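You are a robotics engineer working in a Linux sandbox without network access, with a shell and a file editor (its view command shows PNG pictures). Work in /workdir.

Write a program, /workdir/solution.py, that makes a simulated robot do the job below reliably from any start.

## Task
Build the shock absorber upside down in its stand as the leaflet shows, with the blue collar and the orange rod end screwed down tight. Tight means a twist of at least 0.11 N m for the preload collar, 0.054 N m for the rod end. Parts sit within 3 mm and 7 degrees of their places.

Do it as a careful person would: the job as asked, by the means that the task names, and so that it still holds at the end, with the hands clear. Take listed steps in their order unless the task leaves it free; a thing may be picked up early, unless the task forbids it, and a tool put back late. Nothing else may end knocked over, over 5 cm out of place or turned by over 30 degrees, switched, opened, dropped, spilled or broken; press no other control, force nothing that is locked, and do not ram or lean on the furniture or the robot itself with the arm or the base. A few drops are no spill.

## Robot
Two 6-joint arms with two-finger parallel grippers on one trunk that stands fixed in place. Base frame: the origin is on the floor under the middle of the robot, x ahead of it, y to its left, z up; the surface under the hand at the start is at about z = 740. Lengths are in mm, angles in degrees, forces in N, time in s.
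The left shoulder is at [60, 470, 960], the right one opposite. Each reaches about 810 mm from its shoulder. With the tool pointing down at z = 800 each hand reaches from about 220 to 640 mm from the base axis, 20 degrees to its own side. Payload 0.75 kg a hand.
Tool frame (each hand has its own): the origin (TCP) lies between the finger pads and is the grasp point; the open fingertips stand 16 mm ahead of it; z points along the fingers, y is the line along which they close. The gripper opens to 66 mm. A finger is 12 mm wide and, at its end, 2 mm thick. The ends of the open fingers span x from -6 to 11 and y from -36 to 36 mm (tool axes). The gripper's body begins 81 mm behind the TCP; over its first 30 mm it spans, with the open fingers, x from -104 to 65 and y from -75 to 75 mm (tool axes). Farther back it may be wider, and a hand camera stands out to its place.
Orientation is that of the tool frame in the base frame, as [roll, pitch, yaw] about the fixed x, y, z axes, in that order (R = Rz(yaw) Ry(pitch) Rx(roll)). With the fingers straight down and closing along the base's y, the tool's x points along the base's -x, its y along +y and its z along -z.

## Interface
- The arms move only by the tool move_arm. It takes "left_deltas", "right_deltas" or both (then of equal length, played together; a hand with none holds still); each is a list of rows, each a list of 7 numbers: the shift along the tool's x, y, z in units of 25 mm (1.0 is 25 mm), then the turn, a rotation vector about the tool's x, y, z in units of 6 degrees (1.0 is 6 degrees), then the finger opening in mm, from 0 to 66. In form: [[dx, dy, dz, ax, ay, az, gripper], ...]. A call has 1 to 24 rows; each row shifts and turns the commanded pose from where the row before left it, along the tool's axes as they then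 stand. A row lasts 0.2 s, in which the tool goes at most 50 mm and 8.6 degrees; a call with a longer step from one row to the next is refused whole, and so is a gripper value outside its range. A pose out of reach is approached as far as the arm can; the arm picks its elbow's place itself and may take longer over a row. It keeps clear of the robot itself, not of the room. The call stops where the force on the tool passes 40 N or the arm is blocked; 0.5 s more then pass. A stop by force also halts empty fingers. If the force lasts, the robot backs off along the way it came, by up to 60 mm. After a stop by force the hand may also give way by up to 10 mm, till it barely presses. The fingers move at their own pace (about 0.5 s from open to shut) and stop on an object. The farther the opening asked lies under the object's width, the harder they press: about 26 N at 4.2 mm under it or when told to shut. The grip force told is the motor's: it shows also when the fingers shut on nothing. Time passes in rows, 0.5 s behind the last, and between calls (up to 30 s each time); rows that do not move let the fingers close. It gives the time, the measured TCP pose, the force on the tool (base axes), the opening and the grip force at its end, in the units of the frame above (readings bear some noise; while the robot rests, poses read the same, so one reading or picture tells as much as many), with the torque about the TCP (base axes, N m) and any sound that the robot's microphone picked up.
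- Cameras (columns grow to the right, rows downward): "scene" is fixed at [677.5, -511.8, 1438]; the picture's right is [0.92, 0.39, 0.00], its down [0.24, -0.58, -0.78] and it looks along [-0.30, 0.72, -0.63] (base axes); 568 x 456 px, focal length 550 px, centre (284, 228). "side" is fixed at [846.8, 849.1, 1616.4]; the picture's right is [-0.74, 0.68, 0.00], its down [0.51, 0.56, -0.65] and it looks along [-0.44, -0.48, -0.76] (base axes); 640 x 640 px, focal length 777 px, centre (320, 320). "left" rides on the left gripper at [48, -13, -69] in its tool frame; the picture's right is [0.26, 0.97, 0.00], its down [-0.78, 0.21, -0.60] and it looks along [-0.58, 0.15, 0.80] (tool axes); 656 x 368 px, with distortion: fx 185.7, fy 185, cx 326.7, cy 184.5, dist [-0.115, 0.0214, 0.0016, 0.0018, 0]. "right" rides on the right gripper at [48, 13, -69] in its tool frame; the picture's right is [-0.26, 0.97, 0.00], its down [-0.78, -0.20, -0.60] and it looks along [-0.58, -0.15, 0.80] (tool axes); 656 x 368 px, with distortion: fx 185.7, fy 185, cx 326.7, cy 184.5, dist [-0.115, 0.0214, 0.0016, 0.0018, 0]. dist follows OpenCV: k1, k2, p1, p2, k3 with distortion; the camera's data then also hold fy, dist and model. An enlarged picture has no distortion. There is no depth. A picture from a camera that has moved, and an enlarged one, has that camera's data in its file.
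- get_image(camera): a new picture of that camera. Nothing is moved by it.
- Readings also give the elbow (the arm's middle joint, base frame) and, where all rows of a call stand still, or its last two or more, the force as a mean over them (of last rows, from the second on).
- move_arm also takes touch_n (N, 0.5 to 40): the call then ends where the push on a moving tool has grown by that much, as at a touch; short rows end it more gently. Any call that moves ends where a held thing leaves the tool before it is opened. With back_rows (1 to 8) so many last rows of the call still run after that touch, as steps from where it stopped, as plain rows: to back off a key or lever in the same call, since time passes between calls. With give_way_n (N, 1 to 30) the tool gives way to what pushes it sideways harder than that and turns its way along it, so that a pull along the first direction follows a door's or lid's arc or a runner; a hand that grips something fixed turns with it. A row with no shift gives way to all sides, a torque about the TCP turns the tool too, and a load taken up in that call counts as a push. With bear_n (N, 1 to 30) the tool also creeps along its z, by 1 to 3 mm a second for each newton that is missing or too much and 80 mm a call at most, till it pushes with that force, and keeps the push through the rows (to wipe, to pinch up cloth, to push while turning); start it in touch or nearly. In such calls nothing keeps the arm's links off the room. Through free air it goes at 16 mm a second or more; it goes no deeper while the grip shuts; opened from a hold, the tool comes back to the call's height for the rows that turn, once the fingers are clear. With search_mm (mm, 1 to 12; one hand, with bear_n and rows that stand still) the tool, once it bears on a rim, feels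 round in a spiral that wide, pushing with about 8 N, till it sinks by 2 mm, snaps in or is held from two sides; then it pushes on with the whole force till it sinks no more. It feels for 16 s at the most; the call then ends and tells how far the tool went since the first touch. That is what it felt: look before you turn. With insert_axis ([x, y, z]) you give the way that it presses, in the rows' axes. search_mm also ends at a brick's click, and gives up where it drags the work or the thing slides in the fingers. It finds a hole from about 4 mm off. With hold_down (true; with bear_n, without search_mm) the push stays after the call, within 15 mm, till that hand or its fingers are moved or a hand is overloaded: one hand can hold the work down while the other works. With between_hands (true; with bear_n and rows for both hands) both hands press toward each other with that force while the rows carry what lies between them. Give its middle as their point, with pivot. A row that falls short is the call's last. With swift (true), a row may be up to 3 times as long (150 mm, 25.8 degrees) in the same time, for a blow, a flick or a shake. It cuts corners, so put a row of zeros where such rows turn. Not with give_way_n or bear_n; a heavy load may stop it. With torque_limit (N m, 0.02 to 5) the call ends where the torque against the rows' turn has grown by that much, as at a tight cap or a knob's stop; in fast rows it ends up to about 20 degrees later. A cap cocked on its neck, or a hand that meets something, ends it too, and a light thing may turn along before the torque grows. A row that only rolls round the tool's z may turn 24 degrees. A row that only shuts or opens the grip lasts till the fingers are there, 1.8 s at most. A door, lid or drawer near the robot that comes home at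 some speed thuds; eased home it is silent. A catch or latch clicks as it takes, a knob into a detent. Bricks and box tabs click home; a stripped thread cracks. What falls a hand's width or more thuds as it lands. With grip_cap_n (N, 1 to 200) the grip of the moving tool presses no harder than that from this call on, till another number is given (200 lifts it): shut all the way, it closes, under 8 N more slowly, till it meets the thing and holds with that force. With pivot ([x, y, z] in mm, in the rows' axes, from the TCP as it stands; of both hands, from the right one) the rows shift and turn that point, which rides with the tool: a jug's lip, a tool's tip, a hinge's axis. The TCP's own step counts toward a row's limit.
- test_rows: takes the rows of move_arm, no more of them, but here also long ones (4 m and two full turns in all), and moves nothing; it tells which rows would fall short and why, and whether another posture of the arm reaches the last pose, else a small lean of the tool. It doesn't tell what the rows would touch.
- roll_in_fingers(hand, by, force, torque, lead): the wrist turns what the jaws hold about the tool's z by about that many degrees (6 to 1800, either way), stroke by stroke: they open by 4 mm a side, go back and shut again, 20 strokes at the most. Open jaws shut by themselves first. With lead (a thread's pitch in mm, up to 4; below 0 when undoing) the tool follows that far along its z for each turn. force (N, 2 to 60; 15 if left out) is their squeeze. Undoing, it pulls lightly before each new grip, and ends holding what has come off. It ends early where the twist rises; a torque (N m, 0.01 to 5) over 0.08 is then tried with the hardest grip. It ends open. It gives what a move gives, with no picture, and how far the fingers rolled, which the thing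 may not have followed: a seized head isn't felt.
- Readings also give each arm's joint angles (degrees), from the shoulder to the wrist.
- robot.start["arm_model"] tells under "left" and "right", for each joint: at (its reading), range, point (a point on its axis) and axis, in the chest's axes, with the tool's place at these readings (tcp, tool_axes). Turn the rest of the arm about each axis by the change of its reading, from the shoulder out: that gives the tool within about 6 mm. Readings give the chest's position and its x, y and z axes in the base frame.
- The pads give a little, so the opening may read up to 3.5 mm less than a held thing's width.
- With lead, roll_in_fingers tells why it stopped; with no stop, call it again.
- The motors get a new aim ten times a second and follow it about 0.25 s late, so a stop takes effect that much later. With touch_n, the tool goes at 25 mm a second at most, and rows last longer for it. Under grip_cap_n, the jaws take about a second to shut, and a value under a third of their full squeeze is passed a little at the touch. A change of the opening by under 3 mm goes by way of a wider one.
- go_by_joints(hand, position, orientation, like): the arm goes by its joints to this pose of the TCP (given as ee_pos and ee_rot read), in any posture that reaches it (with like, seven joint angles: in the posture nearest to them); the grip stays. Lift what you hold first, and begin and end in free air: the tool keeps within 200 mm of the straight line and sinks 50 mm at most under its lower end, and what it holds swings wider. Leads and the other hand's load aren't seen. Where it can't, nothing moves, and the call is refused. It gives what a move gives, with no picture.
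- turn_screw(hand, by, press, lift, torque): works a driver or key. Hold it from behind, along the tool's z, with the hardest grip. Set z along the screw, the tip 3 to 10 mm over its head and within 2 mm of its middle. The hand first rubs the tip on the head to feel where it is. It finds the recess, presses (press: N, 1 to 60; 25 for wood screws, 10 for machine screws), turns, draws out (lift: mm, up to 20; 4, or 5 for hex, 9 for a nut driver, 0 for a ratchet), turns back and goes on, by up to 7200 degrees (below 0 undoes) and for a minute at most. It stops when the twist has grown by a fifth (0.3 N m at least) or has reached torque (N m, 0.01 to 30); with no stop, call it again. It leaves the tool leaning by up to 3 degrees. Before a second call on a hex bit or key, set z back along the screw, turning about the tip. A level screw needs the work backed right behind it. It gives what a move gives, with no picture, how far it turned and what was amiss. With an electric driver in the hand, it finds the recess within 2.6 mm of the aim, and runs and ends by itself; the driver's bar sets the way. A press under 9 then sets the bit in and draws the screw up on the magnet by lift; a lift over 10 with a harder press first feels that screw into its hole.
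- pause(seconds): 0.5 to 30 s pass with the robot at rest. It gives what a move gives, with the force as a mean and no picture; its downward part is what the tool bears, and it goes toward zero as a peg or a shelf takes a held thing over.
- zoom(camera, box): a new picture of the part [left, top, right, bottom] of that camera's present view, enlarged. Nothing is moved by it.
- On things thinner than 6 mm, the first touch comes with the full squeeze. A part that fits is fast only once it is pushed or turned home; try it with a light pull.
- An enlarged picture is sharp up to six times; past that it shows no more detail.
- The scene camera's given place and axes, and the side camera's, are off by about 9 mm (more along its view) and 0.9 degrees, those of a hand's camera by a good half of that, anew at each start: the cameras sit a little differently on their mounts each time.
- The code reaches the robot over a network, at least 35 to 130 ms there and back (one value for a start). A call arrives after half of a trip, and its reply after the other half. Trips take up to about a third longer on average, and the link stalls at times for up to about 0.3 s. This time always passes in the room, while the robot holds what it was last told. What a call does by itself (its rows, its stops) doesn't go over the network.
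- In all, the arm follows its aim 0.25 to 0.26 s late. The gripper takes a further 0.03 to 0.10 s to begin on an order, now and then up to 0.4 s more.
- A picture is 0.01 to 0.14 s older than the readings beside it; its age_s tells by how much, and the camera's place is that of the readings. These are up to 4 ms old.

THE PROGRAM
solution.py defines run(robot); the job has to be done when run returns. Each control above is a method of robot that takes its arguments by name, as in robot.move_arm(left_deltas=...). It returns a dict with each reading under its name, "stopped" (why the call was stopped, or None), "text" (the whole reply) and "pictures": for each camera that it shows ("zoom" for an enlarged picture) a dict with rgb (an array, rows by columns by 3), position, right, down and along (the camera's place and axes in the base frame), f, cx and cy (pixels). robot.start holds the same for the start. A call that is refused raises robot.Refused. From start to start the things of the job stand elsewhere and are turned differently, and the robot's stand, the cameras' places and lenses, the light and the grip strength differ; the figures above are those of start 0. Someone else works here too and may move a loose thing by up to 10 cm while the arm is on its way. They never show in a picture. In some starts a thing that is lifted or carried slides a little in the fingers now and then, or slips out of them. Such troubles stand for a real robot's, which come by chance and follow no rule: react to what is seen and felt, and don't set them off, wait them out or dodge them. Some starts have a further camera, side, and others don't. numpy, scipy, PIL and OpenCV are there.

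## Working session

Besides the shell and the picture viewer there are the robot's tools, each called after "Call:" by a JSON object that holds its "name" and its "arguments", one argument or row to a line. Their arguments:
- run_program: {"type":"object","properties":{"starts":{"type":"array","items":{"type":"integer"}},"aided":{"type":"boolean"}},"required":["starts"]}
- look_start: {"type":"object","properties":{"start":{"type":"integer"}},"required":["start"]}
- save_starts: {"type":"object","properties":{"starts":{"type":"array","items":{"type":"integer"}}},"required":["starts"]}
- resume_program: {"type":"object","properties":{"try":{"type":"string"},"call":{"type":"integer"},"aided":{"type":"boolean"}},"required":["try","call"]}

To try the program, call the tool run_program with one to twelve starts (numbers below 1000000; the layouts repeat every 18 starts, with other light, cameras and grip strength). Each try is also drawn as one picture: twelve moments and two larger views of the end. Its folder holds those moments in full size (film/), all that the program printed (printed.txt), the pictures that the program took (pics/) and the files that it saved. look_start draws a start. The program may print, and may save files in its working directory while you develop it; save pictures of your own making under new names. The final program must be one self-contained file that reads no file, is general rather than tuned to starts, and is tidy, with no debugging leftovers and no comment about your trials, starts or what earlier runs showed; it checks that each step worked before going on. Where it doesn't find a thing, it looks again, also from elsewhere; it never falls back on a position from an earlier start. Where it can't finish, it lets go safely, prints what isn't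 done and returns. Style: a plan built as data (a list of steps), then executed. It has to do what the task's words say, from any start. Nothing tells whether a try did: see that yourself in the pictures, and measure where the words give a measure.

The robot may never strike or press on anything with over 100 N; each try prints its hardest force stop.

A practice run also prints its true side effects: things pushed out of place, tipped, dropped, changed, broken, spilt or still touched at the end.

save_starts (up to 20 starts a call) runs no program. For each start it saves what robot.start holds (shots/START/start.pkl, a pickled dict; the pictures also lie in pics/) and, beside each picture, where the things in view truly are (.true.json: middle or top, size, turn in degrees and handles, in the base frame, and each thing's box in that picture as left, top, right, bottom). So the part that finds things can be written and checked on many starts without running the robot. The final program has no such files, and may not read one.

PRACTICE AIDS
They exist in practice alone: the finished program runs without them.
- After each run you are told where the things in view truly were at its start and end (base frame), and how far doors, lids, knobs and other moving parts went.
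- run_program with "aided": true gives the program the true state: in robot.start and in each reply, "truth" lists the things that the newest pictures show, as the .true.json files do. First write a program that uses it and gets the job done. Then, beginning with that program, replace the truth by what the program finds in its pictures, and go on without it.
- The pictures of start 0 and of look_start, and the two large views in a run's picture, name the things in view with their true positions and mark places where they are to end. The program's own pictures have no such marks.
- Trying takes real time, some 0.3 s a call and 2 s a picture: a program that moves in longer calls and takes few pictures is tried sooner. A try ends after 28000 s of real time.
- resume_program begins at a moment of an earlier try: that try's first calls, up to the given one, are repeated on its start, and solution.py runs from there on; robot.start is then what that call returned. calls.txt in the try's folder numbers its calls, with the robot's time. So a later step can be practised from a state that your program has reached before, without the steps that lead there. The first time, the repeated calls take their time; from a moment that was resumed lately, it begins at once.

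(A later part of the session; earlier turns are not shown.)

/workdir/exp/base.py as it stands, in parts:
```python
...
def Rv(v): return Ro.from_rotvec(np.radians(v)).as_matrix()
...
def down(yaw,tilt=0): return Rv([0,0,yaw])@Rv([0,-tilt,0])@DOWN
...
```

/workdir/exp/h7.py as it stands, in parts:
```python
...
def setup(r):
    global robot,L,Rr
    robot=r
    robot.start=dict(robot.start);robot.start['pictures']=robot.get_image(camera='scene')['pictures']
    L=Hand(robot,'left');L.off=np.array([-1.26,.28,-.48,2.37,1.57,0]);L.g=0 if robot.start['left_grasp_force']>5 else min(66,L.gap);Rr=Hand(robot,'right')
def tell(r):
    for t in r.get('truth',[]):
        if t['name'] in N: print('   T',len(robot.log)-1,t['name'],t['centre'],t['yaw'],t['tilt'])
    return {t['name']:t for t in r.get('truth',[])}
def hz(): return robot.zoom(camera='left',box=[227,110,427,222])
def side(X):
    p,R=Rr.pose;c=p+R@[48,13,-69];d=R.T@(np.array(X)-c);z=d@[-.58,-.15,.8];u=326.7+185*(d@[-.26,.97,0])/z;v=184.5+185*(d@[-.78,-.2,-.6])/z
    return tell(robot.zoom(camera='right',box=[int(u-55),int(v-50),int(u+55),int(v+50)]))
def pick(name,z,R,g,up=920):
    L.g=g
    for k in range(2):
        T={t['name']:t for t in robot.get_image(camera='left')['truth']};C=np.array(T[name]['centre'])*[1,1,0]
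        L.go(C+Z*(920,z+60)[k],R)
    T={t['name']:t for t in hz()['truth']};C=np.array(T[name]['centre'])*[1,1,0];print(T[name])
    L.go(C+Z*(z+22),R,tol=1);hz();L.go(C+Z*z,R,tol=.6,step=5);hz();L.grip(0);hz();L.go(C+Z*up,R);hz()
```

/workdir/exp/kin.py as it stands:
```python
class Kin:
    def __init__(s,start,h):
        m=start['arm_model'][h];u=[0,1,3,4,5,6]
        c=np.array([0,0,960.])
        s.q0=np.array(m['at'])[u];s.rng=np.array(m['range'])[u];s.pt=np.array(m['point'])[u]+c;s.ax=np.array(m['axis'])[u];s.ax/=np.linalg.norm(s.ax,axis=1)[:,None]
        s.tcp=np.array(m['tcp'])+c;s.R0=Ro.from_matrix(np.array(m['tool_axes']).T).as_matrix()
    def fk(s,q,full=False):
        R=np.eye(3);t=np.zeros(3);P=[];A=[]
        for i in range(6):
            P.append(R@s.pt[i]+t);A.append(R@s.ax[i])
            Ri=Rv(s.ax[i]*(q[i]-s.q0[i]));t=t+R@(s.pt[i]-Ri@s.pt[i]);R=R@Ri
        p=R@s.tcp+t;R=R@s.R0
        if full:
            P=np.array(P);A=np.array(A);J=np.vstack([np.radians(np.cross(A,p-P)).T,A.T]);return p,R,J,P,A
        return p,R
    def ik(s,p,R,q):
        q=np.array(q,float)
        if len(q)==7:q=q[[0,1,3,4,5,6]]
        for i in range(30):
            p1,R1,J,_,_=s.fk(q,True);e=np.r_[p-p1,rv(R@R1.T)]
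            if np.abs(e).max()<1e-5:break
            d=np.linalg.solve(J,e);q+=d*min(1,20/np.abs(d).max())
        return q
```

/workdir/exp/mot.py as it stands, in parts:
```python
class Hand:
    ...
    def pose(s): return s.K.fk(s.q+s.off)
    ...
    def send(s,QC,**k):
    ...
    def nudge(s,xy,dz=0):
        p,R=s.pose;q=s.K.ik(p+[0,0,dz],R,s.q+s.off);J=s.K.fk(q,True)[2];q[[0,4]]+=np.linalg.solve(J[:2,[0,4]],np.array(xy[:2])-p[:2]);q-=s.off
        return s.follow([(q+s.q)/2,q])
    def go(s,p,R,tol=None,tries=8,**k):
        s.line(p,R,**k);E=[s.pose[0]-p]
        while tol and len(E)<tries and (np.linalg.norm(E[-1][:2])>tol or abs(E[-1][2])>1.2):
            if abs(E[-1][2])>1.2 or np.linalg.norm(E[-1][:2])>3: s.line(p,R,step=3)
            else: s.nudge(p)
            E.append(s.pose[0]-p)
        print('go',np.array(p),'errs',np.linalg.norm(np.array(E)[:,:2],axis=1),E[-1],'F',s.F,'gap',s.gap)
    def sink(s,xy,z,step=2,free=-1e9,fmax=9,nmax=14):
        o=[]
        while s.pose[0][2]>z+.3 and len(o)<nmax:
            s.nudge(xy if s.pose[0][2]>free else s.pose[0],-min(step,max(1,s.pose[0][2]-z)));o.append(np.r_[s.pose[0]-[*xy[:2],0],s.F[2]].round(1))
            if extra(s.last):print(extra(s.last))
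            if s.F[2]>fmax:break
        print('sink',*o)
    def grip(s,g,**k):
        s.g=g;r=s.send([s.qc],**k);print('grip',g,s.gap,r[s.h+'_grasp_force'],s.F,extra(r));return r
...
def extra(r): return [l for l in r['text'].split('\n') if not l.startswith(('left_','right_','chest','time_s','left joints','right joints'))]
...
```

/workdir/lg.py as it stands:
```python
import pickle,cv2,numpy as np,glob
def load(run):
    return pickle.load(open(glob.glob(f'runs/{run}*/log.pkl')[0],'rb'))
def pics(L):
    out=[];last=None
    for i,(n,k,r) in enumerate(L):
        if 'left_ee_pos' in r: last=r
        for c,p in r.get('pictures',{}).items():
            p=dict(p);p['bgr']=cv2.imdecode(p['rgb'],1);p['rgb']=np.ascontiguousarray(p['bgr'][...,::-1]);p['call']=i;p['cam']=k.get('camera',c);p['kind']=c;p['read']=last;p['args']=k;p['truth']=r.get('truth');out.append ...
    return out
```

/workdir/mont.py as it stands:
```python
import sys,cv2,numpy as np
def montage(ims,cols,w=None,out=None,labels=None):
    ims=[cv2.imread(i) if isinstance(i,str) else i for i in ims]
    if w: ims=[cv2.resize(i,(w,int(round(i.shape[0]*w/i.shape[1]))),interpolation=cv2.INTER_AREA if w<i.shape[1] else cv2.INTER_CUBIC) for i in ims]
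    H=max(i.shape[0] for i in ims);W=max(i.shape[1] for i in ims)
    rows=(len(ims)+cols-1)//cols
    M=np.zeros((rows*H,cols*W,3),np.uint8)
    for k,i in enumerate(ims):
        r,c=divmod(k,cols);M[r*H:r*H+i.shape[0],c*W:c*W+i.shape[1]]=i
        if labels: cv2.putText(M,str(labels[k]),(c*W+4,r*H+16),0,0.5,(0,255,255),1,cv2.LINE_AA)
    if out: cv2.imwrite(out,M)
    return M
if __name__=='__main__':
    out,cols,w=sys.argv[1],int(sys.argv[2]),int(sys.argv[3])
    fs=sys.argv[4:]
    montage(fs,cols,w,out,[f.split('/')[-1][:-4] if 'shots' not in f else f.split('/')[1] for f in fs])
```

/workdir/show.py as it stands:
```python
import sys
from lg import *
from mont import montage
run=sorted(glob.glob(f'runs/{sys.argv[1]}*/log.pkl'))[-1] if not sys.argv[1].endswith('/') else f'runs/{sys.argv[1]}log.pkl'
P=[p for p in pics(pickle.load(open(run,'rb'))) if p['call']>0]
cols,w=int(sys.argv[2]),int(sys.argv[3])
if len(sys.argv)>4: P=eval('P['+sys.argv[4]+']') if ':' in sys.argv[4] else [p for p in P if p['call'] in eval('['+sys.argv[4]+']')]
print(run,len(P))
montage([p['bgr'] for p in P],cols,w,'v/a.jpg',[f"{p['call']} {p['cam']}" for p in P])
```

Call:
{"name": "resume_program", "arguments": {
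  "try": "015_start30",
  "call": 213,
  "aided": true
}}

```text
start 30: the program ran to its end; ended at 368 s after 84 calls; force stops 0; side effects: sh cup is still touched; picture: runs/016_start30/film.png
truly, at the start (base frame, mm): shock stand middle [455.0, 183.0, 755.0], turned -172.0 degrees; shock body middle [478.0, 29.0, 804.0], turned -91.0 degrees; bump stop middle [333.0, 49.0, 745.0], turned -152.0 degrees; coil spring middle [314.0, -24.0, 772.0], turned -140.0 degrees; spring seat middle [389.0, -69.0, 752.0], turned -27.0 degrees; preload collar middle [362.0, 112.0, 744.0], turned -65.0 degrees; rod end middle [508.0, 90.0, 753.0], turned 162.0 degrees; shock parts holder middle [446.0, -20.0, 751.0], turned -91.0 degrees; throttle lever middle [590.0, -71.0, 796.0], slid to -0.0 (shut -22.0, open 22.0); transmitter power switch middle [578.0, -108.0, 780.0], turned to -12.0 degrees (shut -12.0, open 12.0); steering wheel middle [596.0, -155.0, 789.0], turned to -0.0 degrees (shut -35.0, open 35.0); transmitter battery middle [613.0, -105.0, 786.0], turned -86.0 degrees; radio transmitter middle [607.0, -114.0, 788.0], turned -86.0 degrees; lamp board jig middle [585.0, 40.0, 749.0], turned -90.0 degrees; leaflet middle [392.0, 552.0, 873.0], turned -88.0 degrees; soldering iron middle [652.0, -265.0, 788.0], turned -90.0 degrees
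truly, at the end (base frame, mm): shock stand middle [454.0, 184.0, 755.0], turned 173.0 degrees; shock body middle [454.0, 184.0, 813.0], turned 171.0 degrees; bump stop middle [453.0, 185.0, 832.0], turned -147.0 degrees; coil spring middle [453.0, 185.0, 821.0], turned -102.0 degrees; spring seat middle [456.0, 183.0, 896.0], turned 33.0 degrees; preload collar middle [454.0, 184.0, 785.0], turned -75.0 degrees; rod end middle [508.0, 90.0, 753.0], turned 162.0 degrees; shock parts holder middle [445.0, -19.0, 751.0], turned -90.0 degrees; throttle lever middle [590.0, -71.0, 796.0], slid to -0.0 (shut -22.0, open 22.0); transmitter power switch middle [578.0, -108.0, 780.0], turned to -12.0 degrees (shut -12.0, open 12.0); lamp board jig middle [585.0, 40.0, 749.0], turned -90.0 degrees; spare hood middle [611.0, 200.0, 744.0], turned -77.0 degrees; radio transmitter middle [607.0, -114.0, 788.0], turned -86.0 degrees; transmitter battery middle [613.0, -105.0, 786.0], turned -86.0 degrees; steering wheel middle [596.0, -155.0, 789.0], turned to -0.0 degrees (shut -35.0, open 35.0); lamp lead middle [650.0, 3.0, 744.0]
truly, parts that move: throttle lever slides from -22 (shut) to 22 (open) mm: -0 at the start, -0 to -0 on the way, -0 at the end; transmitter power switch turns from -12 (shut) to 12 (open) degrees: -12 at the start, -12 to -12 on the way, -12 at the end; steering wheel turns from -35 (shut) to 35 (open) degrees: -0 at the start, -0 to -0 on the way, -0 at the end; temperature dial turns from 0 (shut) to 240 (open) degrees: 0 at the start, 0 to 0 on the way, 0 at the end; left front truck wheel turns from 0 (shut) to 360 (open) degrees: 0 at the start, 0 to 0 on the way, 0 at the end
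4. 800.] errs [2.28 1.09 0.98 1.41 1.61 0.7  1.31 1.  ] [ 0.74 -0.68  0.23] F [ 1.72 -3.81 -3.12] gap 45.7
grip 0 24.1 25.9 [ 2.13 -4.09 -0.68] []
go [314. -24. 950.] errs [0.91] [ 0.16 -0.9  -0.93] F [-3.4   6.96 -2.68] gap 24.1
go [454. 184. 940.] errs [3.69 1.64 0.68] [-0.23 -0.64 -0.12] F [-3.29  2.02 -0.32] gap 24.1
go [400 -20 830] errs [0.89] [-0.8 -0.4 -8.1] F [-3.47 -3.89  2.  ] gap 66.1
   T 35 shock stand [454.0, 184.0, 755.0] 173.0 0
   T 35 shock body [453.0, 185.0, 813.0] 173.0 0
   T 35 coil spring [455.0, 183.0, 910.0] -101.0 0
sink [ -0.9  -0.1 934.7   2.2] [ -0.7  -0.1 929.6   2.5] [ -0.4   0.  923.5   2.2] [  0.4   0.1 915.9   2.5] [ -0.7   0.9 908.5   2.4] [ -0.7   1.1 899.4   2.2]
   T 43 shock stand [454.0, 184.0, 755.0] 173.0 0
   T 43 shock body [453.0, 185.0, 813.0] 173.0 0
   T 43 coil spring [454.0, 185.0, 869.0] -101.0 0
sink [ -1.6   1.1 890.    1.9] [ -0.9   0.8 881.4   2.3] [ -0.1   0.3 873.2   1.9] [ -0.7   0.7 863.8   2. ] [ -1.7   1.3 855.1   2.1] [ -1.8   1.  851.2   8.2] [  1.8   0.  850.6  16.5]
   T 52 shock stand [454.0, 184.0, 755.0] 173.0 0
   T 52 shock body [456.0, 184.0, 813.0] 172.0 3
   T 52 coil spring [456.0, 184.0, 822.0] -102.0 3
grip 40 40.1 0.0 [-1.09  1.19 -1.31] []
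go [454. 184. 920.] errs [1.89] [-1.83  0.48 -7.67] F [ 0.28 -0.7  -3.77] gap 40.1
   T 56 shock stand [454.0, 184.0, 755.0] 173.0 0
   T 56 shock body [454.0, 184.0, 813.0] 171.0 0
   T 56 coil spring [453.0, 185.0, 821.0] -102.0 0
go [ 250 -300  950] errs [2.51] [-2.2 -1.2 -1. ] F [ 3.11  3.36 -0.61] gap 66.1
go [389. -68. 920.] errs [2.16] [-1.16 -1.82 -0.95] F [-6.37 10.65 -1.77] gap 46.1
go [389. -68. 826.] errs [2.18] [-0.4   2.14 -0.05] F [ 1.02 -1.64  1.82] gap 46.1
{'name': 'spring seat', 'centre': [389.0, -68.0, 752.0], 'size': [29.0, 28.0, 12.0], 'yaw': -26.0, 'tilt': 0, 'foot_top_z': [746.0, 758.0]}
go [389. -68. 788.] errs [1.56 1.5  0.91 1.24 0.8 ] [ 0.25 -0.76  1.11] F [-3.87  7.5   0.21] gap 46.1
go [389. -68. 766.] errs [1.02 2.12 0.51] [ 0.51 -0.06 -1.08] F [ 2.83 -5.53 -2.54] gap 46.1
grip 0 27.0 26.4 [ 3.35 -6.02 -0.69] []
go [389. -68. 920.] errs [2.21] [ 0.98 -1.99 -2.39] F [-0.44 -0.04 -3.13] gap 27.0
go [454. 184. 910.] errs [0.11 2.76 1.65 0.59] [ 0.45 -0.39 -0.19] F [ 1.48 -0.92 -2.69] gap 27.0
go [400 -20 830] errs [5.19] [-4.7  2.2 -5.3] F [-3.61 -3.87  1.91] gap 66.1
   T 84 shock body [454.0, 184.0, 813.0] 171.0 0
   T 84 coil spring [453.0, 185.0, 821.0] -102.0 0
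   T 84 spring seat [456.0, 183.0, 896.0] 33.0 0
```

```bash
cd /workdir && python3 show.py 016_start30 4 330 3:
```

```text
runs/016_start30/log.pkl 23
```

View /workdir/v/a.jpg

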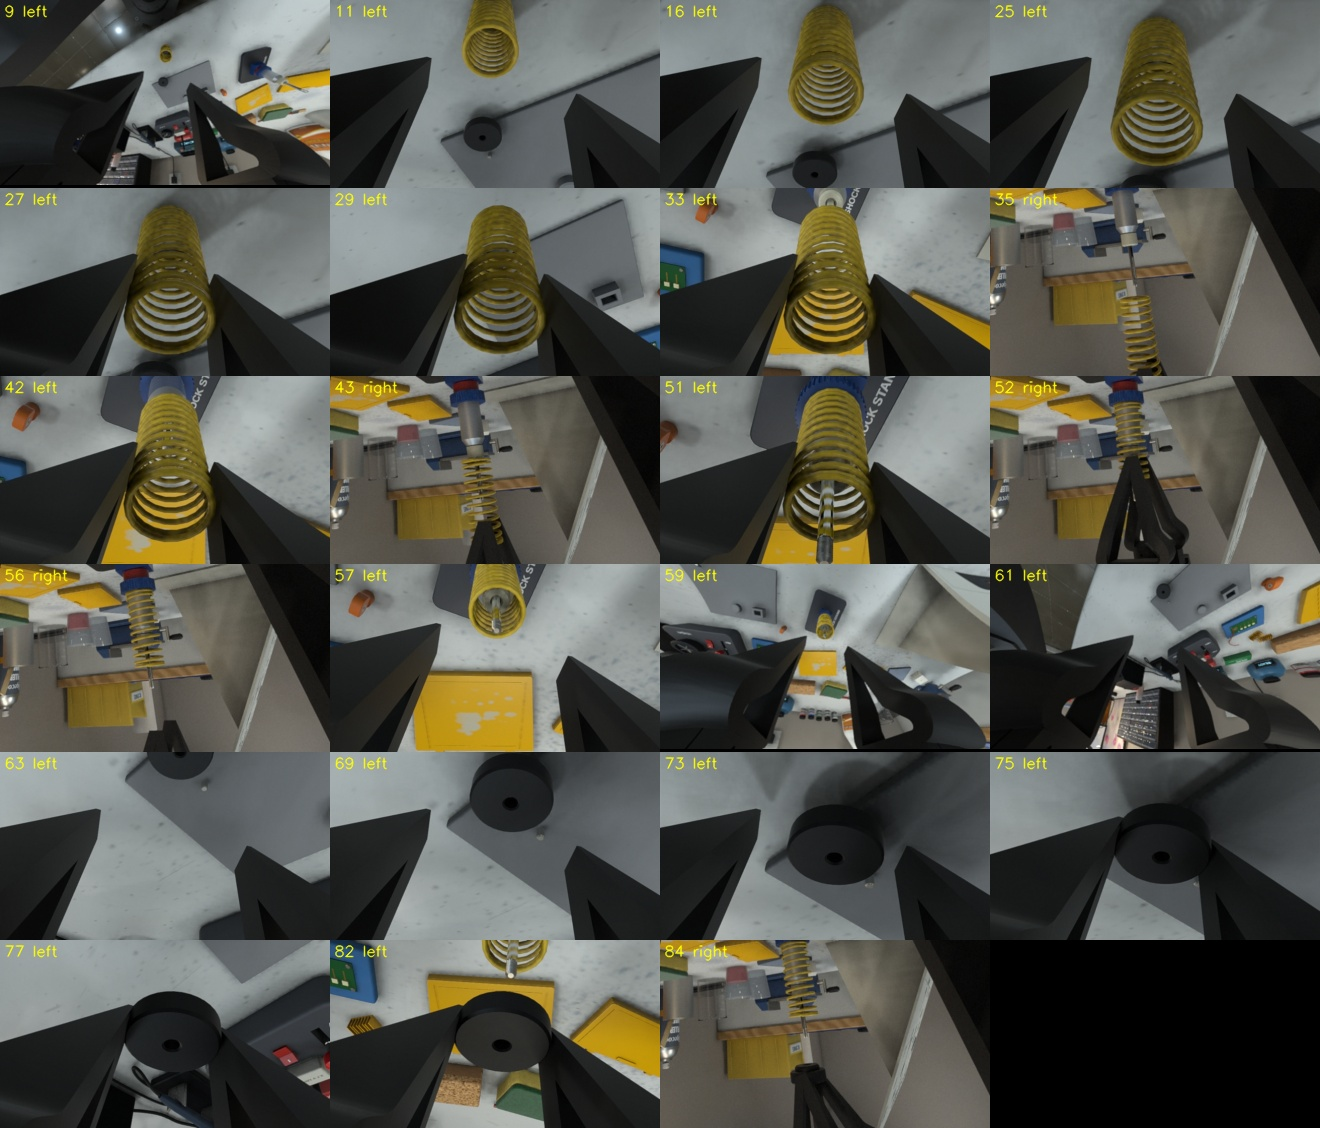

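```bash
cd /workdir && tail -1 runs/016_start30/calls.txt; cat > exp/e9.py <<'E'
def main(r):
    global N
    setup(r)
    S=np.array([452.5,184.6,0.])
    N=('shock body','spring seat')
    R=L.pose[1]
    for dy in (4.5,3.5,2.5,1.5):
        T=S+[0,dy,0]
        L.go(T+Z*896,R,tol=.5,step=5)
        L.sink(T,880,step=2,free=891,fmax=7);side(S+Z*860)
        if L.pose[0][2]<883:break
    L.sink(S,860,step=2,free=800,fmax=7);side(S+Z*860);hz()
    L.nudge(S,3);L.grip(44);L.go(S+Z*920,R,step=10);side(S+Z*850);hz()
    Rr.go([250,-300,950],down(45))
    N=('shock body','rod end')
    R=down(-18)
    pick('rod end',764,R,34,920)
    R=down(0);L.go(S+Z*910,R,tol=1);hz()
    Rr.go([400,-20,830],down(75,35))
    side(S+Z*870)
E
cat exp/base.py exp/kin.py exp/mot.py exp/h7.py exp/e9.py > solution.py
```

```text
297 368.1 s zoom
```

Call:
{"name": "resume_program", "arguments": {
  "try": "016_start30",
  "call": 297,
  "aided": true
}}

```text
start 30: the program ran to its end; ended at 465 s after 81 calls; force stops 0; side effects: sh end is still touched; picture: runs/017_start30/film.png
truly, at the start (base frame, mm): shock stand middle [455.0, 183.0, 755.0], turned -172.0 degrees; shock body middle [478.0, 29.0, 804.0], turned -91.0 degrees; bump stop middle [333.0, 49.0, 745.0], turned -152.0 degrees; coil spring middle [314.0, -24.0, 772.0], turned -140.0 degrees; spring seat middle [389.0, -69.0, 752.0], turned -27.0 degrees; preload collar middle [362.0, 112.0, 744.0], turned -65.0 degrees; rod end middle [508.0, 90.0, 753.0], turned 162.0 degrees; shock parts holder middle [446.0, -20.0, 751.0], turned -91.0 degrees; throttle lever middle [590.0, -71.0, 796.0], slid to -0.0 (shut -22.0, open 22.0); transmitter power switch middle [578.0, -108.0, 780.0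], turned to -12.0 degrees (shut -12.0, open 12.0); steering wheel middle [596.0, -155.0, 789.0], turned to -0.0 degrees (shut -35.0, open 35.0); transmitter battery middle [613.0, -105.0, 786.0], turned -86.0 degrees; radio transmitter middle [607.0, -114.0, 788.0], turned -86.0 degrees; lamp board jig middle [585.0, 40.0, 749.0], turned -90.0 degrees; leaflet middle [392.0, 552.0, 873.0], turned -88.0 degrees; soldering iron middle [652.0, -265.0, 788.0], turned -90.0 degrees
truly, at the end (base frame, mm): shock stand middle [454.0, 184.0, 755.0], turned 173.0 degrees; shock body middle [454.0, 184.0, 813.0], turned 172.0 degrees; bump stop middle [454.0, 185.0, 832.0], turned -146.0 degrees; coil spring middle [453.0, 185.0, 821.0], turned -102.0 degrees; spring seat middle [454.0, 185.0, 855.0], turned 33.0 degrees; preload collar middle [454.0, 184.0, 785.0], turned -75.0 degrees; rod end middle [450.0, 185.0, 898.0], turned 180.0 degrees; shock parts holder middle [445.0, -19.0, 751.0], turned -90.0 degrees; throttle lever middle [590.0, -71.0, 796.0], slid to -0.0 (shut -22.0, open 22.0); lamp board jig middle [585.0, 40.0, 749.0], turned -90.0 degrees; transmitter power switch middle [578.0, -108.0, 780.0], turned to -12.0 degrees (shut -12.0, open 12.0); spare hood middle [611.0, 200.0, 744.0], turned -77.0 degrees; radio transmitter middle [607.0, -114.0, 788.0], turned -86.0 degrees; transmitter battery middle [613.0, -105.0, 786.0], turned -86.0 degrees; steering wheel middle [596.0, -155.0, 789.0], turned to -0.0 degrees (shut -35.0, open 35.0); lamp lead middle [650.0, 3.0, 744.0]
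truly, parts that move: throttle lever slides from -22 (shut) to 22 (open) mm: -0 at the start, -0 to -0 on the way, -0 at the end; transmitter power switch turns from -12 (shut) to 12 (open) degrees: -12 at the start, -12 to -12 on the way, -12 at the end; steering wheel turns from -35 (shut) to 35 (open) degrees: -0 at the start, -0 to -0 on the way, -0 at the end; temperature dial turns from 0 (shut) to 240 (open) degrees: 0 at the start, 0 to 0 on the way, 0 at the end; left front truck wheel turns from 0 (shut) to 360 (open) degrees: 0 at the start, 0 to 0 on the way, 0 at the end; soldering station switch turns from -12 (shut) to 12 (open) degrees: -12 at the start, -12 to -12 on the way, -12 at the end
go [452.5 189.1 896. ] errs [2.19 0.51 0.98 0.46 1.37 1.53 0.98 1.88] [-1.33 -1.33 -1.47] F [ 1.36 -1.42  1.63] gap 26.8
sink [ -1.3  -1.4 891.2   2.7] [  0.5  -1.9 890.7   7.7]
   T 12 shock body [455.0, 184.0, 813.0] 171.0 1
   T 12 spring seat [454.0, 187.0, 876.0] 33.0 1
go [452.5 188.1 896. ] errs [2.23 0.85 0.57 0.78 1.5  0.29 0.76 1.25] [-0.85  0.92 -3.04] F [-4.81  4.29 -0.46] gap 26.8
sink [ -0.3   0.5 890.7   4.1] [  0.9  -0.3 890.6   7.6]
   T 23 shock body [454.0, 184.0, 813.0] 171.0 1
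   T 23 spring seat [454.0, 188.0, 876.0] 33.0 0
go [452.5 187.1 896. ] errs [1.49 1.   1.1  1.11 2.33 0.75 2.42 0.32] [ 0.19 -0.26 -0.18] F [-4.93  4.51 -0.65] gap 26.8
sink [  0.5  -0.9 894.9   1.3] [ -1.2  -0.3 891.8   2.4] [ -0.3   1.1 887.7   2.3] [  0.1   0.9 884.4   2.5] [  0.3   0.9 880.7   2.9] [ -0.2   1.2 877.7   2. ]
   T 38 shock body [454.0, 186.0, 813.0] 172.0 2
   T 38 spring seat [454.0, 188.0, 863.0] 34.0 0
sink [ -0.2  -0.1 873.7   1.8] [  0.4  -0.7 870.4   2.9] [  0.1  -0.4 869.7   6.6] [  0.6  -0.7 869.7   9.4]
   T 43 shock body [454.0, 184.0, 813.0] 172.0 0
   T 43 spring seat [454.0, 184.0, 855.0] 33.0 1
grip 44 43.9 0.0 [ 1.16 -1.65 -2.33] []
go [452.5 184.6 920. ] errs [0.45] [-0.19  0.41 -3.35] F [ 0.05 -0.27 -3.59] gap 43.9
   T 48 shock body [454.0, 184.0, 813.0] 172.0 0
   T 48 spring seat [454.0, 185.0, 855.0] 33.0 0
go [ 250 -300  950] errs [0.1] [-0.  -0.1 -4. ] F [ 3.67  2.86 -0.08] gap 66.1
go [508.  90. 920.] errs [9.78] [-5.36  8.18 -2.88] F [-8.76  7.57 -1.57] gap 33.8
go [508.  90. 824.] errs [14.82] [  9.68 -11.21   8.4 ] F [-4.89  4.24  2.68] gap 33.8
{'name': 'rod end', 'centre': [508.0, 90.0, 753.0], 'size': [16.0, 12.0, 27.0], 'yaw': 162.0, 'tilt': 0, 'foot_top_z': [740.0, 767.0]}
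go [508.  90. 786.] errs [17.04  4.25  2.83  1.01  2.15  1.28  0.42] [-0.3  -0.29  1.08] F [ 0.7  -0.34 -2.85] gap 33.8
go [508.  90. 764.] errs [0.74 1.27 0.52 0.48] [ 0.44 -0.2   0.83] F [ 2.29 -1.77 -2.39] gap 33.8
grip 0 7.0 25.9 [-1.98  2.16 -0.7 ] []
go [508.  90. 920.] errs [12.49] [-9.93  7.58 -6.33] F [ 11.95 -10.67   0.62] gap 7.0
go [452.5 184.6 910. ] errs [4.41 1.83 2.19 1.61 2.59 0.72] [0.12 0.71 0.58] F [ 4.79 -3.49 -1.35] gap 6.8
go [400 -20 830] errs [7.65] [-2.3  7.3 -2.7] F [-3.72 -3.99  1.89] gap 66.1
   T 81 shock body [454.0, 184.0, 813.0] 172.0 0
   T 81 rod end [450.0, 185.0, 898.0] 180.0 0
```

```bash
cd /workdir && python3 show.py 017_start30 4 330 1:
```

```text
runs/017_start30/log.pkl 16
```

View /workdir/v/a.jpg

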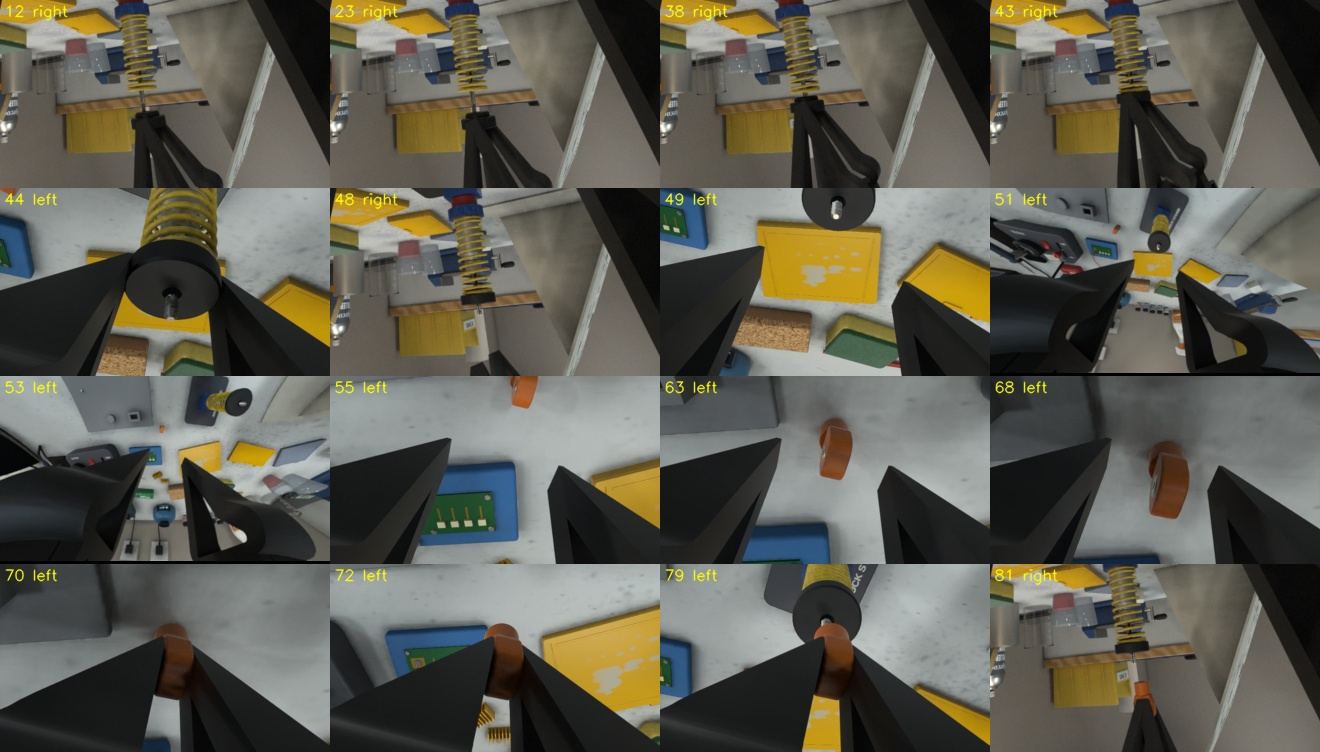

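```bash
cd /workdir && tail -1 runs/017_start30/calls.txt
cat > exp/e10.py <<'E'
def main(r):
    global N
    setup(r)
    S=np.array([456.4,184.4,0.])
    N=('shock body','rod end','shock stand','spring seat')
    R=L.pose[1]
    def tq(): return round(float(np.array(L.last['left_ft_torque'])@L.K.fk(L.q)[1][:,2]),3)
    def roll(a,step=20):
        n=int(np.ceil(abs(a)/step));L.send([L.qc+[0,0,0,0,0,a*(i+1)/n] for i in range(n)])
    L.go(S+Z*901,R,tol=.5,step=5);hz()
    L.sink(S,880,step=2,free=894,fmax=6);side(S+Z*860);hz()
    Rr.go([250,-300,950],down(45))
    print(L.q)
    for i in range(5):
        roll(-35);print(tq(),L.pose[0],L.F,extra(L.last))
    tell(hz())
    S=np.array([453.,184.6,0.])
    for k in range(6):
        L.nudge(S,1);L.grip(30);T=tell(hz());z=T['rod end']['centre'][2]+11
        roll(150-L.q[5]);R=L.pose[1];R=Ro.align_vectors([[0,0,-1]],[R[:,2]])[0].as_matrix()@R
        y=np.degrees(np.arctan2(-R[1,0],-R[0,0]));d=(T['rod end']['yaw']-y-15)%180-165;R=Rv([0,0,d])@R
        L.go(S+Z*z,R,tol=.8);L.grip(0);o=[];d0=L.qc[5]-L.q[5]
        while L.q[5]>-140:
            roll(-30);o.append((tq(),L.qc[5]-L.q[5]-d0,L.gap))
            if o[-1][0]<-.15:break
        print(np.array(o).T,L.pose[0],extra(L.last))
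        if o[-1][0]<-.15:break
    tell(hz())
E
cat exp/base.py exp/kin.py exp/mot.py exp/h7.py exp/e10.py > solution.py
```

```text
378 465.4 s zoom
```

Call:
{"name": "resume_program", "arguments": {
  "try": "017_start30",
  "call": 378,
  "aided": true
}}

```text
start 30: the program ran to its end; ended at 628 s after 117 calls; force stops 0; side effects: sh end is still touched; picture: runs/018_start30/film.png
truly, at the start (base frame, mm): shock stand middle [455.0, 183.0, 755.0], turned -172.0 degrees; shock body middle [478.0, 29.0, 804.0], turned -91.0 degrees; bump stop middle [333.0, 49.0, 745.0], turned -152.0 degrees; coil spring middle [314.0, -24.0, 772.0], turned -140.0 degrees; spring seat middle [389.0, -69.0, 752.0], turned -27.0 degrees; preload collar middle [362.0, 112.0, 744.0], turned -65.0 degrees; rod end middle [508.0, 90.0, 753.0], turned 162.0 degrees; shock parts holder middle [446.0, -20.0, 751.0], turned -91.0 degrees; throttle lever middle [590.0, -71.0, 796.0], slid to -0.0 (shut -22.0, open 22.0); transmitter power switch middle [578.0, -108.0, 780.0], turned to -12.0 degrees (shut -12.0, open 12.0); steering wheel middle [596.0, -155.0, 789.0], turned to -0.0 degrees (shut -35.0, open 35.0); transmitter battery middle [613.0, -105.0, 786.0], turned -86.0 degrees; radio transmitter middle [607.0, -114.0, 788.0], turned -86.0 degrees; lamp board jig middle [585.0, 40.0, 749.0], turned -90.0 degrees; leaflet middle [392.0, 552.0, 873.0], turned -88.0 degrees; soldering iron middle [652.0, -265.0, 788.0], turned -90.0 degrees
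truly, at the end (base frame, mm): shock stand middle [454.0, 184.0, 755.0], turned 173.0 degrees; shock body middle [453.0, 184.0, 813.0], turned 170.0 degrees; bump stop middle [453.0, 184.0, 832.0], turned -148.0 degrees; coil spring middle [454.0, 184.0, 822.0], turned -111.0 degrees; spring seat middle [453.0, 184.0, 856.0], turned 25.0 degrees; preload collar middle [454.0, 184.0, 785.0], turned -77.0 degrees; rod end middle [453.0, 184.0, 878.0], turned 2.0 degrees; spare hood middle [611.0, 200.0, 744.0], turned -77.0 degrees; lamp board jig middle [585.0, 40.0, 749.0], turned -90.0 degrees; shock parts holder middle [445.0, -19.0, 751.0], turned -90.0 degrees; spare tailgate middle [593.0, 364.0, 745.0], turned -101.0 degrees; left tow shackle middle [372.0, -510.0, 827.0], turned to 0.0 degrees (shut 0.0, open 100.0); print support scrap middle [658.0, 67.0, 747.0], turned -60.0 degrees; sandpaper sheet middle [383.0, -446.0, 741.0], its own corners [[406.0, -394.0, 740.0], [327.0, -436.0, 740.0], [360.0, -498.0, 740.0], [439.0, -456.0, 740.0]], 100% lying open; soldering station switch middle [444.0, -404.0, 762.0], turned to -12.0 degrees (shut -12.0, open 12.0); temperature dial middle [462.0, -452.0, 816.0], turned to 0.0 degrees (shut 0.0, open 240.0)
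truly, parts that move: throttle lever slides from -22 (shut) to 22 (open) mm: -0 at the start, -0 to -0 on the way, -0 at the end; transmitter power switch turns from -12 (shut) to 12 (open) degrees: -12 at the start, -12 to -12 on the way, -12 at the end; steering wheel turns from -35 (shut) to 35 (open) degrees: -0 at the start, -0 to -0 on the way, -0 at the end; temperature dial turns from 0 (shut) to 240 (open) degrees: 0 at the start, 0 to 0 on the way, 0 at the end; left tow shackle turns from 0 (shut) to 100 (open) degrees: 0 at the start, 0 to 0 on the way, 0 at the end; soldering station switch turns from -12 (shut) to 12 (open) degrees: -12 at the start, -12 to -12 on the way, -12 at the end
 1.22 0.28] [ 0.24  0.16 -0.1 ] F [ 4.13 -3.09 -1.65] gap 29.9
grip 0 6.8 26.4 [ 6.4  -4.59 -0.44] []
[[-0.03 -0.02  0.   -0.02 -0.03  0.02]
 [-0.58 -0.48 -0.36 -0.34 -0.37 -0.41]
 [ 6.8   6.8   6.8   6.8   6.8   6.8 ]] [453.44 185.35 890.6 ] []
grip 30 29.9 0.0 [ 1.63 -1.17 -3.34] []
   T 56 shock stand [454.0, 184.0, 755.0] 173.0 0
   T 56 shock body [454.0, 184.0, 813.0] 170.0 0
   T 56 spring seat [454.0, 184.0, 855.0] 27.0 0
   T 56 rod end [454.0, 184.0, 878.0] -25.0 0
go [453.  184.6 889. ] errs [0.73 1.78 0.56] [0.03 0.56 0.4 ] F [ 7.58 -6.18 -0.81] gap 29.9
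grip 0 7.0 25.9 [ 7.15 -5.68 -0.3 ] []
[[-0.05 -0.04 -0.02  0.03 -0.02 -0.01]
 [-0.5  -0.47 -0.32 -0.38 -0.47 -0.38]
 [ 6.8   6.8   6.8   6.8   6.8   6.8 ]] [453.04 185.36 890.29] []
grip 30 29.9 0.1 [ 4.32 -2.77 -2.05] []
   T 71 shock stand [454.0, 184.0, 755.0] 173.0 0
   T 71 shock body [454.0, 184.0, 813.0] 172.0 0
   T 71 spring seat [454.0, 184.0, 855.0] 27.0 0
   T 71 rod end [454.0, 184.0, 878.0] 154.0 0
go [453.  184.6 889. ] errs [0.78 0.73] [ 0.14 -0.72  1.07] F [-0.99  0.38  1.77] gap 29.9
grip 0 6.8 25.9 [-3.63  2.65  1.63] []
[[ 0.   -0.04 -0.03 -0.06 -0.02]
 [ 0.17 -0.11 -0.11 -0.36  0.05]
 [ 6.8   6.8   6.8   6.8   6.8 ]] [453.86 184.15 889.72] []
grip 30 29.9 0.2 [-1.49  1.   -2.93] []
   T 84 shock stand [454.0, 184.0, 755.0] 173.0 0
   T 84 shock body [454.0, 184.0, 813.0] 171.0 0
   T 84 spring seat [454.0, 184.0, 855.0] 26.0 0
   T 84 rod end [454.0, 184.0, 878.0] 4.0 0
go [453.  184.6 889. ] errs [1.18 1.04 1.35 0.84 0.46 0.76 0.9  1.3 ] [-1.3  -0.03 -0.02] F [ 1.27 -0.91  1.86] gap 29.9
grip 0 6.8 26.0 [ 0.91 -1.22  3.2 ] []
[[-0.02  0.01 -0.02 -0.01 -0.02 -0.07 -0.02]
 [-0.63 -0.59 -0.81 -0.81 -0.63 -0.91 -0.55]
 [ 6.8   6.8   6.8   6.8   7.    7.    7.  ]] [452.49 185.17 888.58] []
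grip 30 30.1 0.0 [ 1.11 -0.83 -3.05] []
   T 104 shock stand [454.0, 184.0, 755.0] 173.0 0
   T 104 shock body [454.0, 184.0, 813.0] 170.0 0
   T 104 spring seat [454.0, 184.0, 855.0] 25.0 0
   T 104 rod end [454.0, 184.0, 877.0] 153.0 0
go [453.  184.6 888. ] errs [2.96 1.38 0.63 0.38] [ 0.34 -0.15  0.82] F [ 7.85 -5.33 -1.09] gap 30.1
grip 0 6.8 26.1 [ 7.16 -5.26 -0.76] []
[[-0.   -0.03 -0.03 -0.04 -0.06]
 [-0.37 -0.5  -0.31 -0.19 -0.34]
 [ 6.8   6.8   6.8   6.8   6.8 ]] [452.94 184.   889.05] []
   T 117 shock stand [454.0, 184.0, 755.0] 173.0 0
   T 117 shock body [453.0, 184.0, 813.0] 170.0 0
   T 117 spring seat [453.0, 184.0, 856.0] 25.0 0
   T 117 rod end [453.0, 184.0, 878.0] 2.0 0
```

```bash
cd /workdir && head -c 2500 runs/018_start30/printed.txt; python3 show.py 018_start30 4 330 1:
```

```text
go [456.4 184.4 901. ] errs [0.8  0.6  0.28 0.3 ] [ 0.07  0.3  -0.53] F [ 0.46 -0.34 -3.79] gap 6.8
sink [ -0.7  -1.5 899.2   1.7] [ -0.3  -1.1 897.3   2.3] [  0.3  -0.4 895.4   2.8] [  0.5   0.2 894.1   2.5] [  0.4   0.2 892.7   6.7]
   T 12 shock stand [454.0, 184.0, 755.0] 173.0 0
   T 12 shock body [454.0, 184.0, 813.0] 172.0 0
   T 12 spring seat [454.0, 184.0, 855.0] 33.0 0
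   T 12 rod end [454.0, 184.0, 879.0] 180.0 0
go [ 250 -300  950] errs [0.7] [-0.7 -0.   1.7] F [3.46 3.13 0.09] gap 66.1
[36.84 30.26 78.52 -1.98 69.66 36.08]
-0.065 [455.55 183.08 892.6 ] [-2.2  0.3  4.3] []
-0.034 [454.96 182.16 892.63] [ 1.8 -1.6  7. ] []
-0.014 [454.26 181.76 892.53] [-0.6 -0.8  7.6] []
-0.005 [453.76 181.85 892.43] [-0.4  0.3  7.7] []
-0.038 [453.34 182.23 892.66] [-4.   2.1  5.9] []
   T 20 shock stand [454.0, 184.0, 755.0] 173.0 0
   T 20 shock body [455.0, 183.0, 813.0] 171.0 1
   T 20 spring seat [456.0, 183.0, 856.0] 33.0 1
   T 20 rod end [456.0, 182.0, 879.0] 5.0 1
grip 30 29.9 0.1 [-1.76  0.67 -2.27] []
   T 23 shock stand [454.0, 184.0, 755.0] 173.0 0
   T 23 shock body [454.0, 184.0, 813.0] 172.0 0
   T 23 spring seat [454.0, 184.0, 855.0] 33.0 0
   T 23 rod end [454.0, 184.0, 879.0] 5.0 0
go [453.  184.6 890. ] errs [2.2  1.02 1.75 0.66] [0.21 0.63 1.13] F [-0.23  0.41 -3.27] gap 29.9
grip 0 6.8 26.2 [ 1.66 -1.2  -0.68] []
[[-0.06  0.03 -0.07 -0.01  0.   -0.01 -0.05]
 [-0.53 -0.25 -0.67 -0.34 -0.4   0.   -0.12]
 [ 6.8   6.8   6.8   6.8   6.8   6.8   6.8 ]] [454.13 184.23 894.13] []
grip 30 29.9 0.0 [ 0.98 -1.18 -2.72] []
   T 39 shock stand [454.0, 184.0, 755.0] 173.0 0
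   T 39 shock body [454.0, 184.0, 813.0] 171.0 0
   T 39 spring seat [454.0, 184.0, 855.0] 32.0 0
   T 39 rod end [454.0, 184.0, 879.0] 156.0 0
go [453.  184.6 890. ] errs [1.25 1.03 1.92 1.22 0.28] [ 0.24  0.16 -0.1 ] F [ 4.13 -3.09 -1.65] gap 29.9
grip 0 6.8 26.4 [ 6.4  -4.59 -0.44] []
[[-0.03 -0.02  0.   -0.02 -0.03  0.02]
 [-0.58 -0.48 -0.36 -0.34 -0.37 -0.41]
 [ 6.8   6.8   6.8   6.8   6.8   6.8 ]] [453.44 185.35 890.6 ] []
grip 30 29.9 0.0 [ 1.63 -1.17 -3.34] []
   T 56 shock stand [454.0, 184.0, 755.0] 173.0 0
   T 56 shock body [454.0, 184.0, 813.0] 170.0 0
   T 56 spring seat [454.0, 184.0, 855.0] 27.0 0
   T 56 rod end [454.0, 184.0, 878.0] -25.0 0
go [453.  184.6 889. ] errs [0.73 1.78 0.56] [0.03 0.56 0.4 ] F [ 7.58 -6.18 -0.81] gap 29.9
grip 0 7.0 25.9 [ 7.15 -5.68 -0.3 ] []
[[-0.05 -0.04 -0.02  0.03 -0.02 -0.01]
 [-0.5  -0.47 -0.32 -0.38 -0.47 -0.38]
 [ 6.8   6.8   6.runs/018_start30/log.pkl 11
```

View /workdir/v/a.jpg

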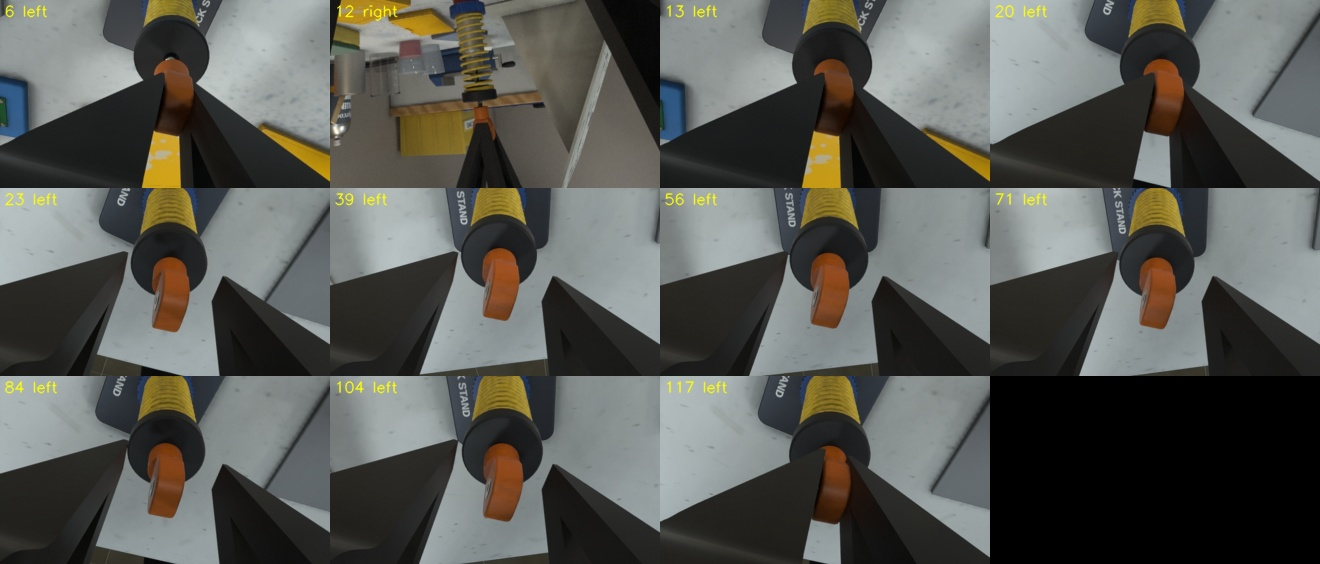

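```bash
cd /workdir && tail -1 runs/018_start30/calls.txt; 
cat > exp/e11.py <<'E'
def main(r):
    global N
    setup(r)
    N=('shock body','rod end','shock stand')
    def tq(): return round(float(np.array(L.last['left_ft_torque'])@L.K.fk(L.q)[1][:,2]),3)
    def roll(a,step=20):
        n=int(np.ceil(abs(a)/step));L.send([L.qc+[0,0,0,0,0,a*(i+1)/n] for i in range(n)])
    S=np.array([453.,184.6,0.])
    for k in range(10):
        L.nudge(S,1);L.grip(30);T=tell(hz());z=T['rod end']['centre'][2]+11
        roll(150-L.q[5]);R=L.pose[1];R=Ro.align_vectors([[0,0,-1]],[R[:,2]])[0].as_matrix()@R
        y=np.degrees(np.arctan2(-R[1,0],-R[0,0]));d=(T['rod end']['yaw']-y-15)%180-165;R=Rv([0,0,d])@R
        L.go(S+Z*z,R,tol=1.2);L.grip(0);o=[];d0=L.qc[5]-L.q[5]
        while L.q[5]>-150:
            roll(-20);o.append((tq(),L.qc[5]-L.q[5]-d0,L.gap))
            if o[-1][0]<-.12:break
        print(np.array(o).T,L.pose[0],extra(L.last))
        if o[-1][0]<-.12:break
    tell(hz())
E
cat exp/base.py exp/kin.py exp/mot.py exp/h7.py exp/e11.py > solution.py
```

```text
495 628.3 s zoom
```

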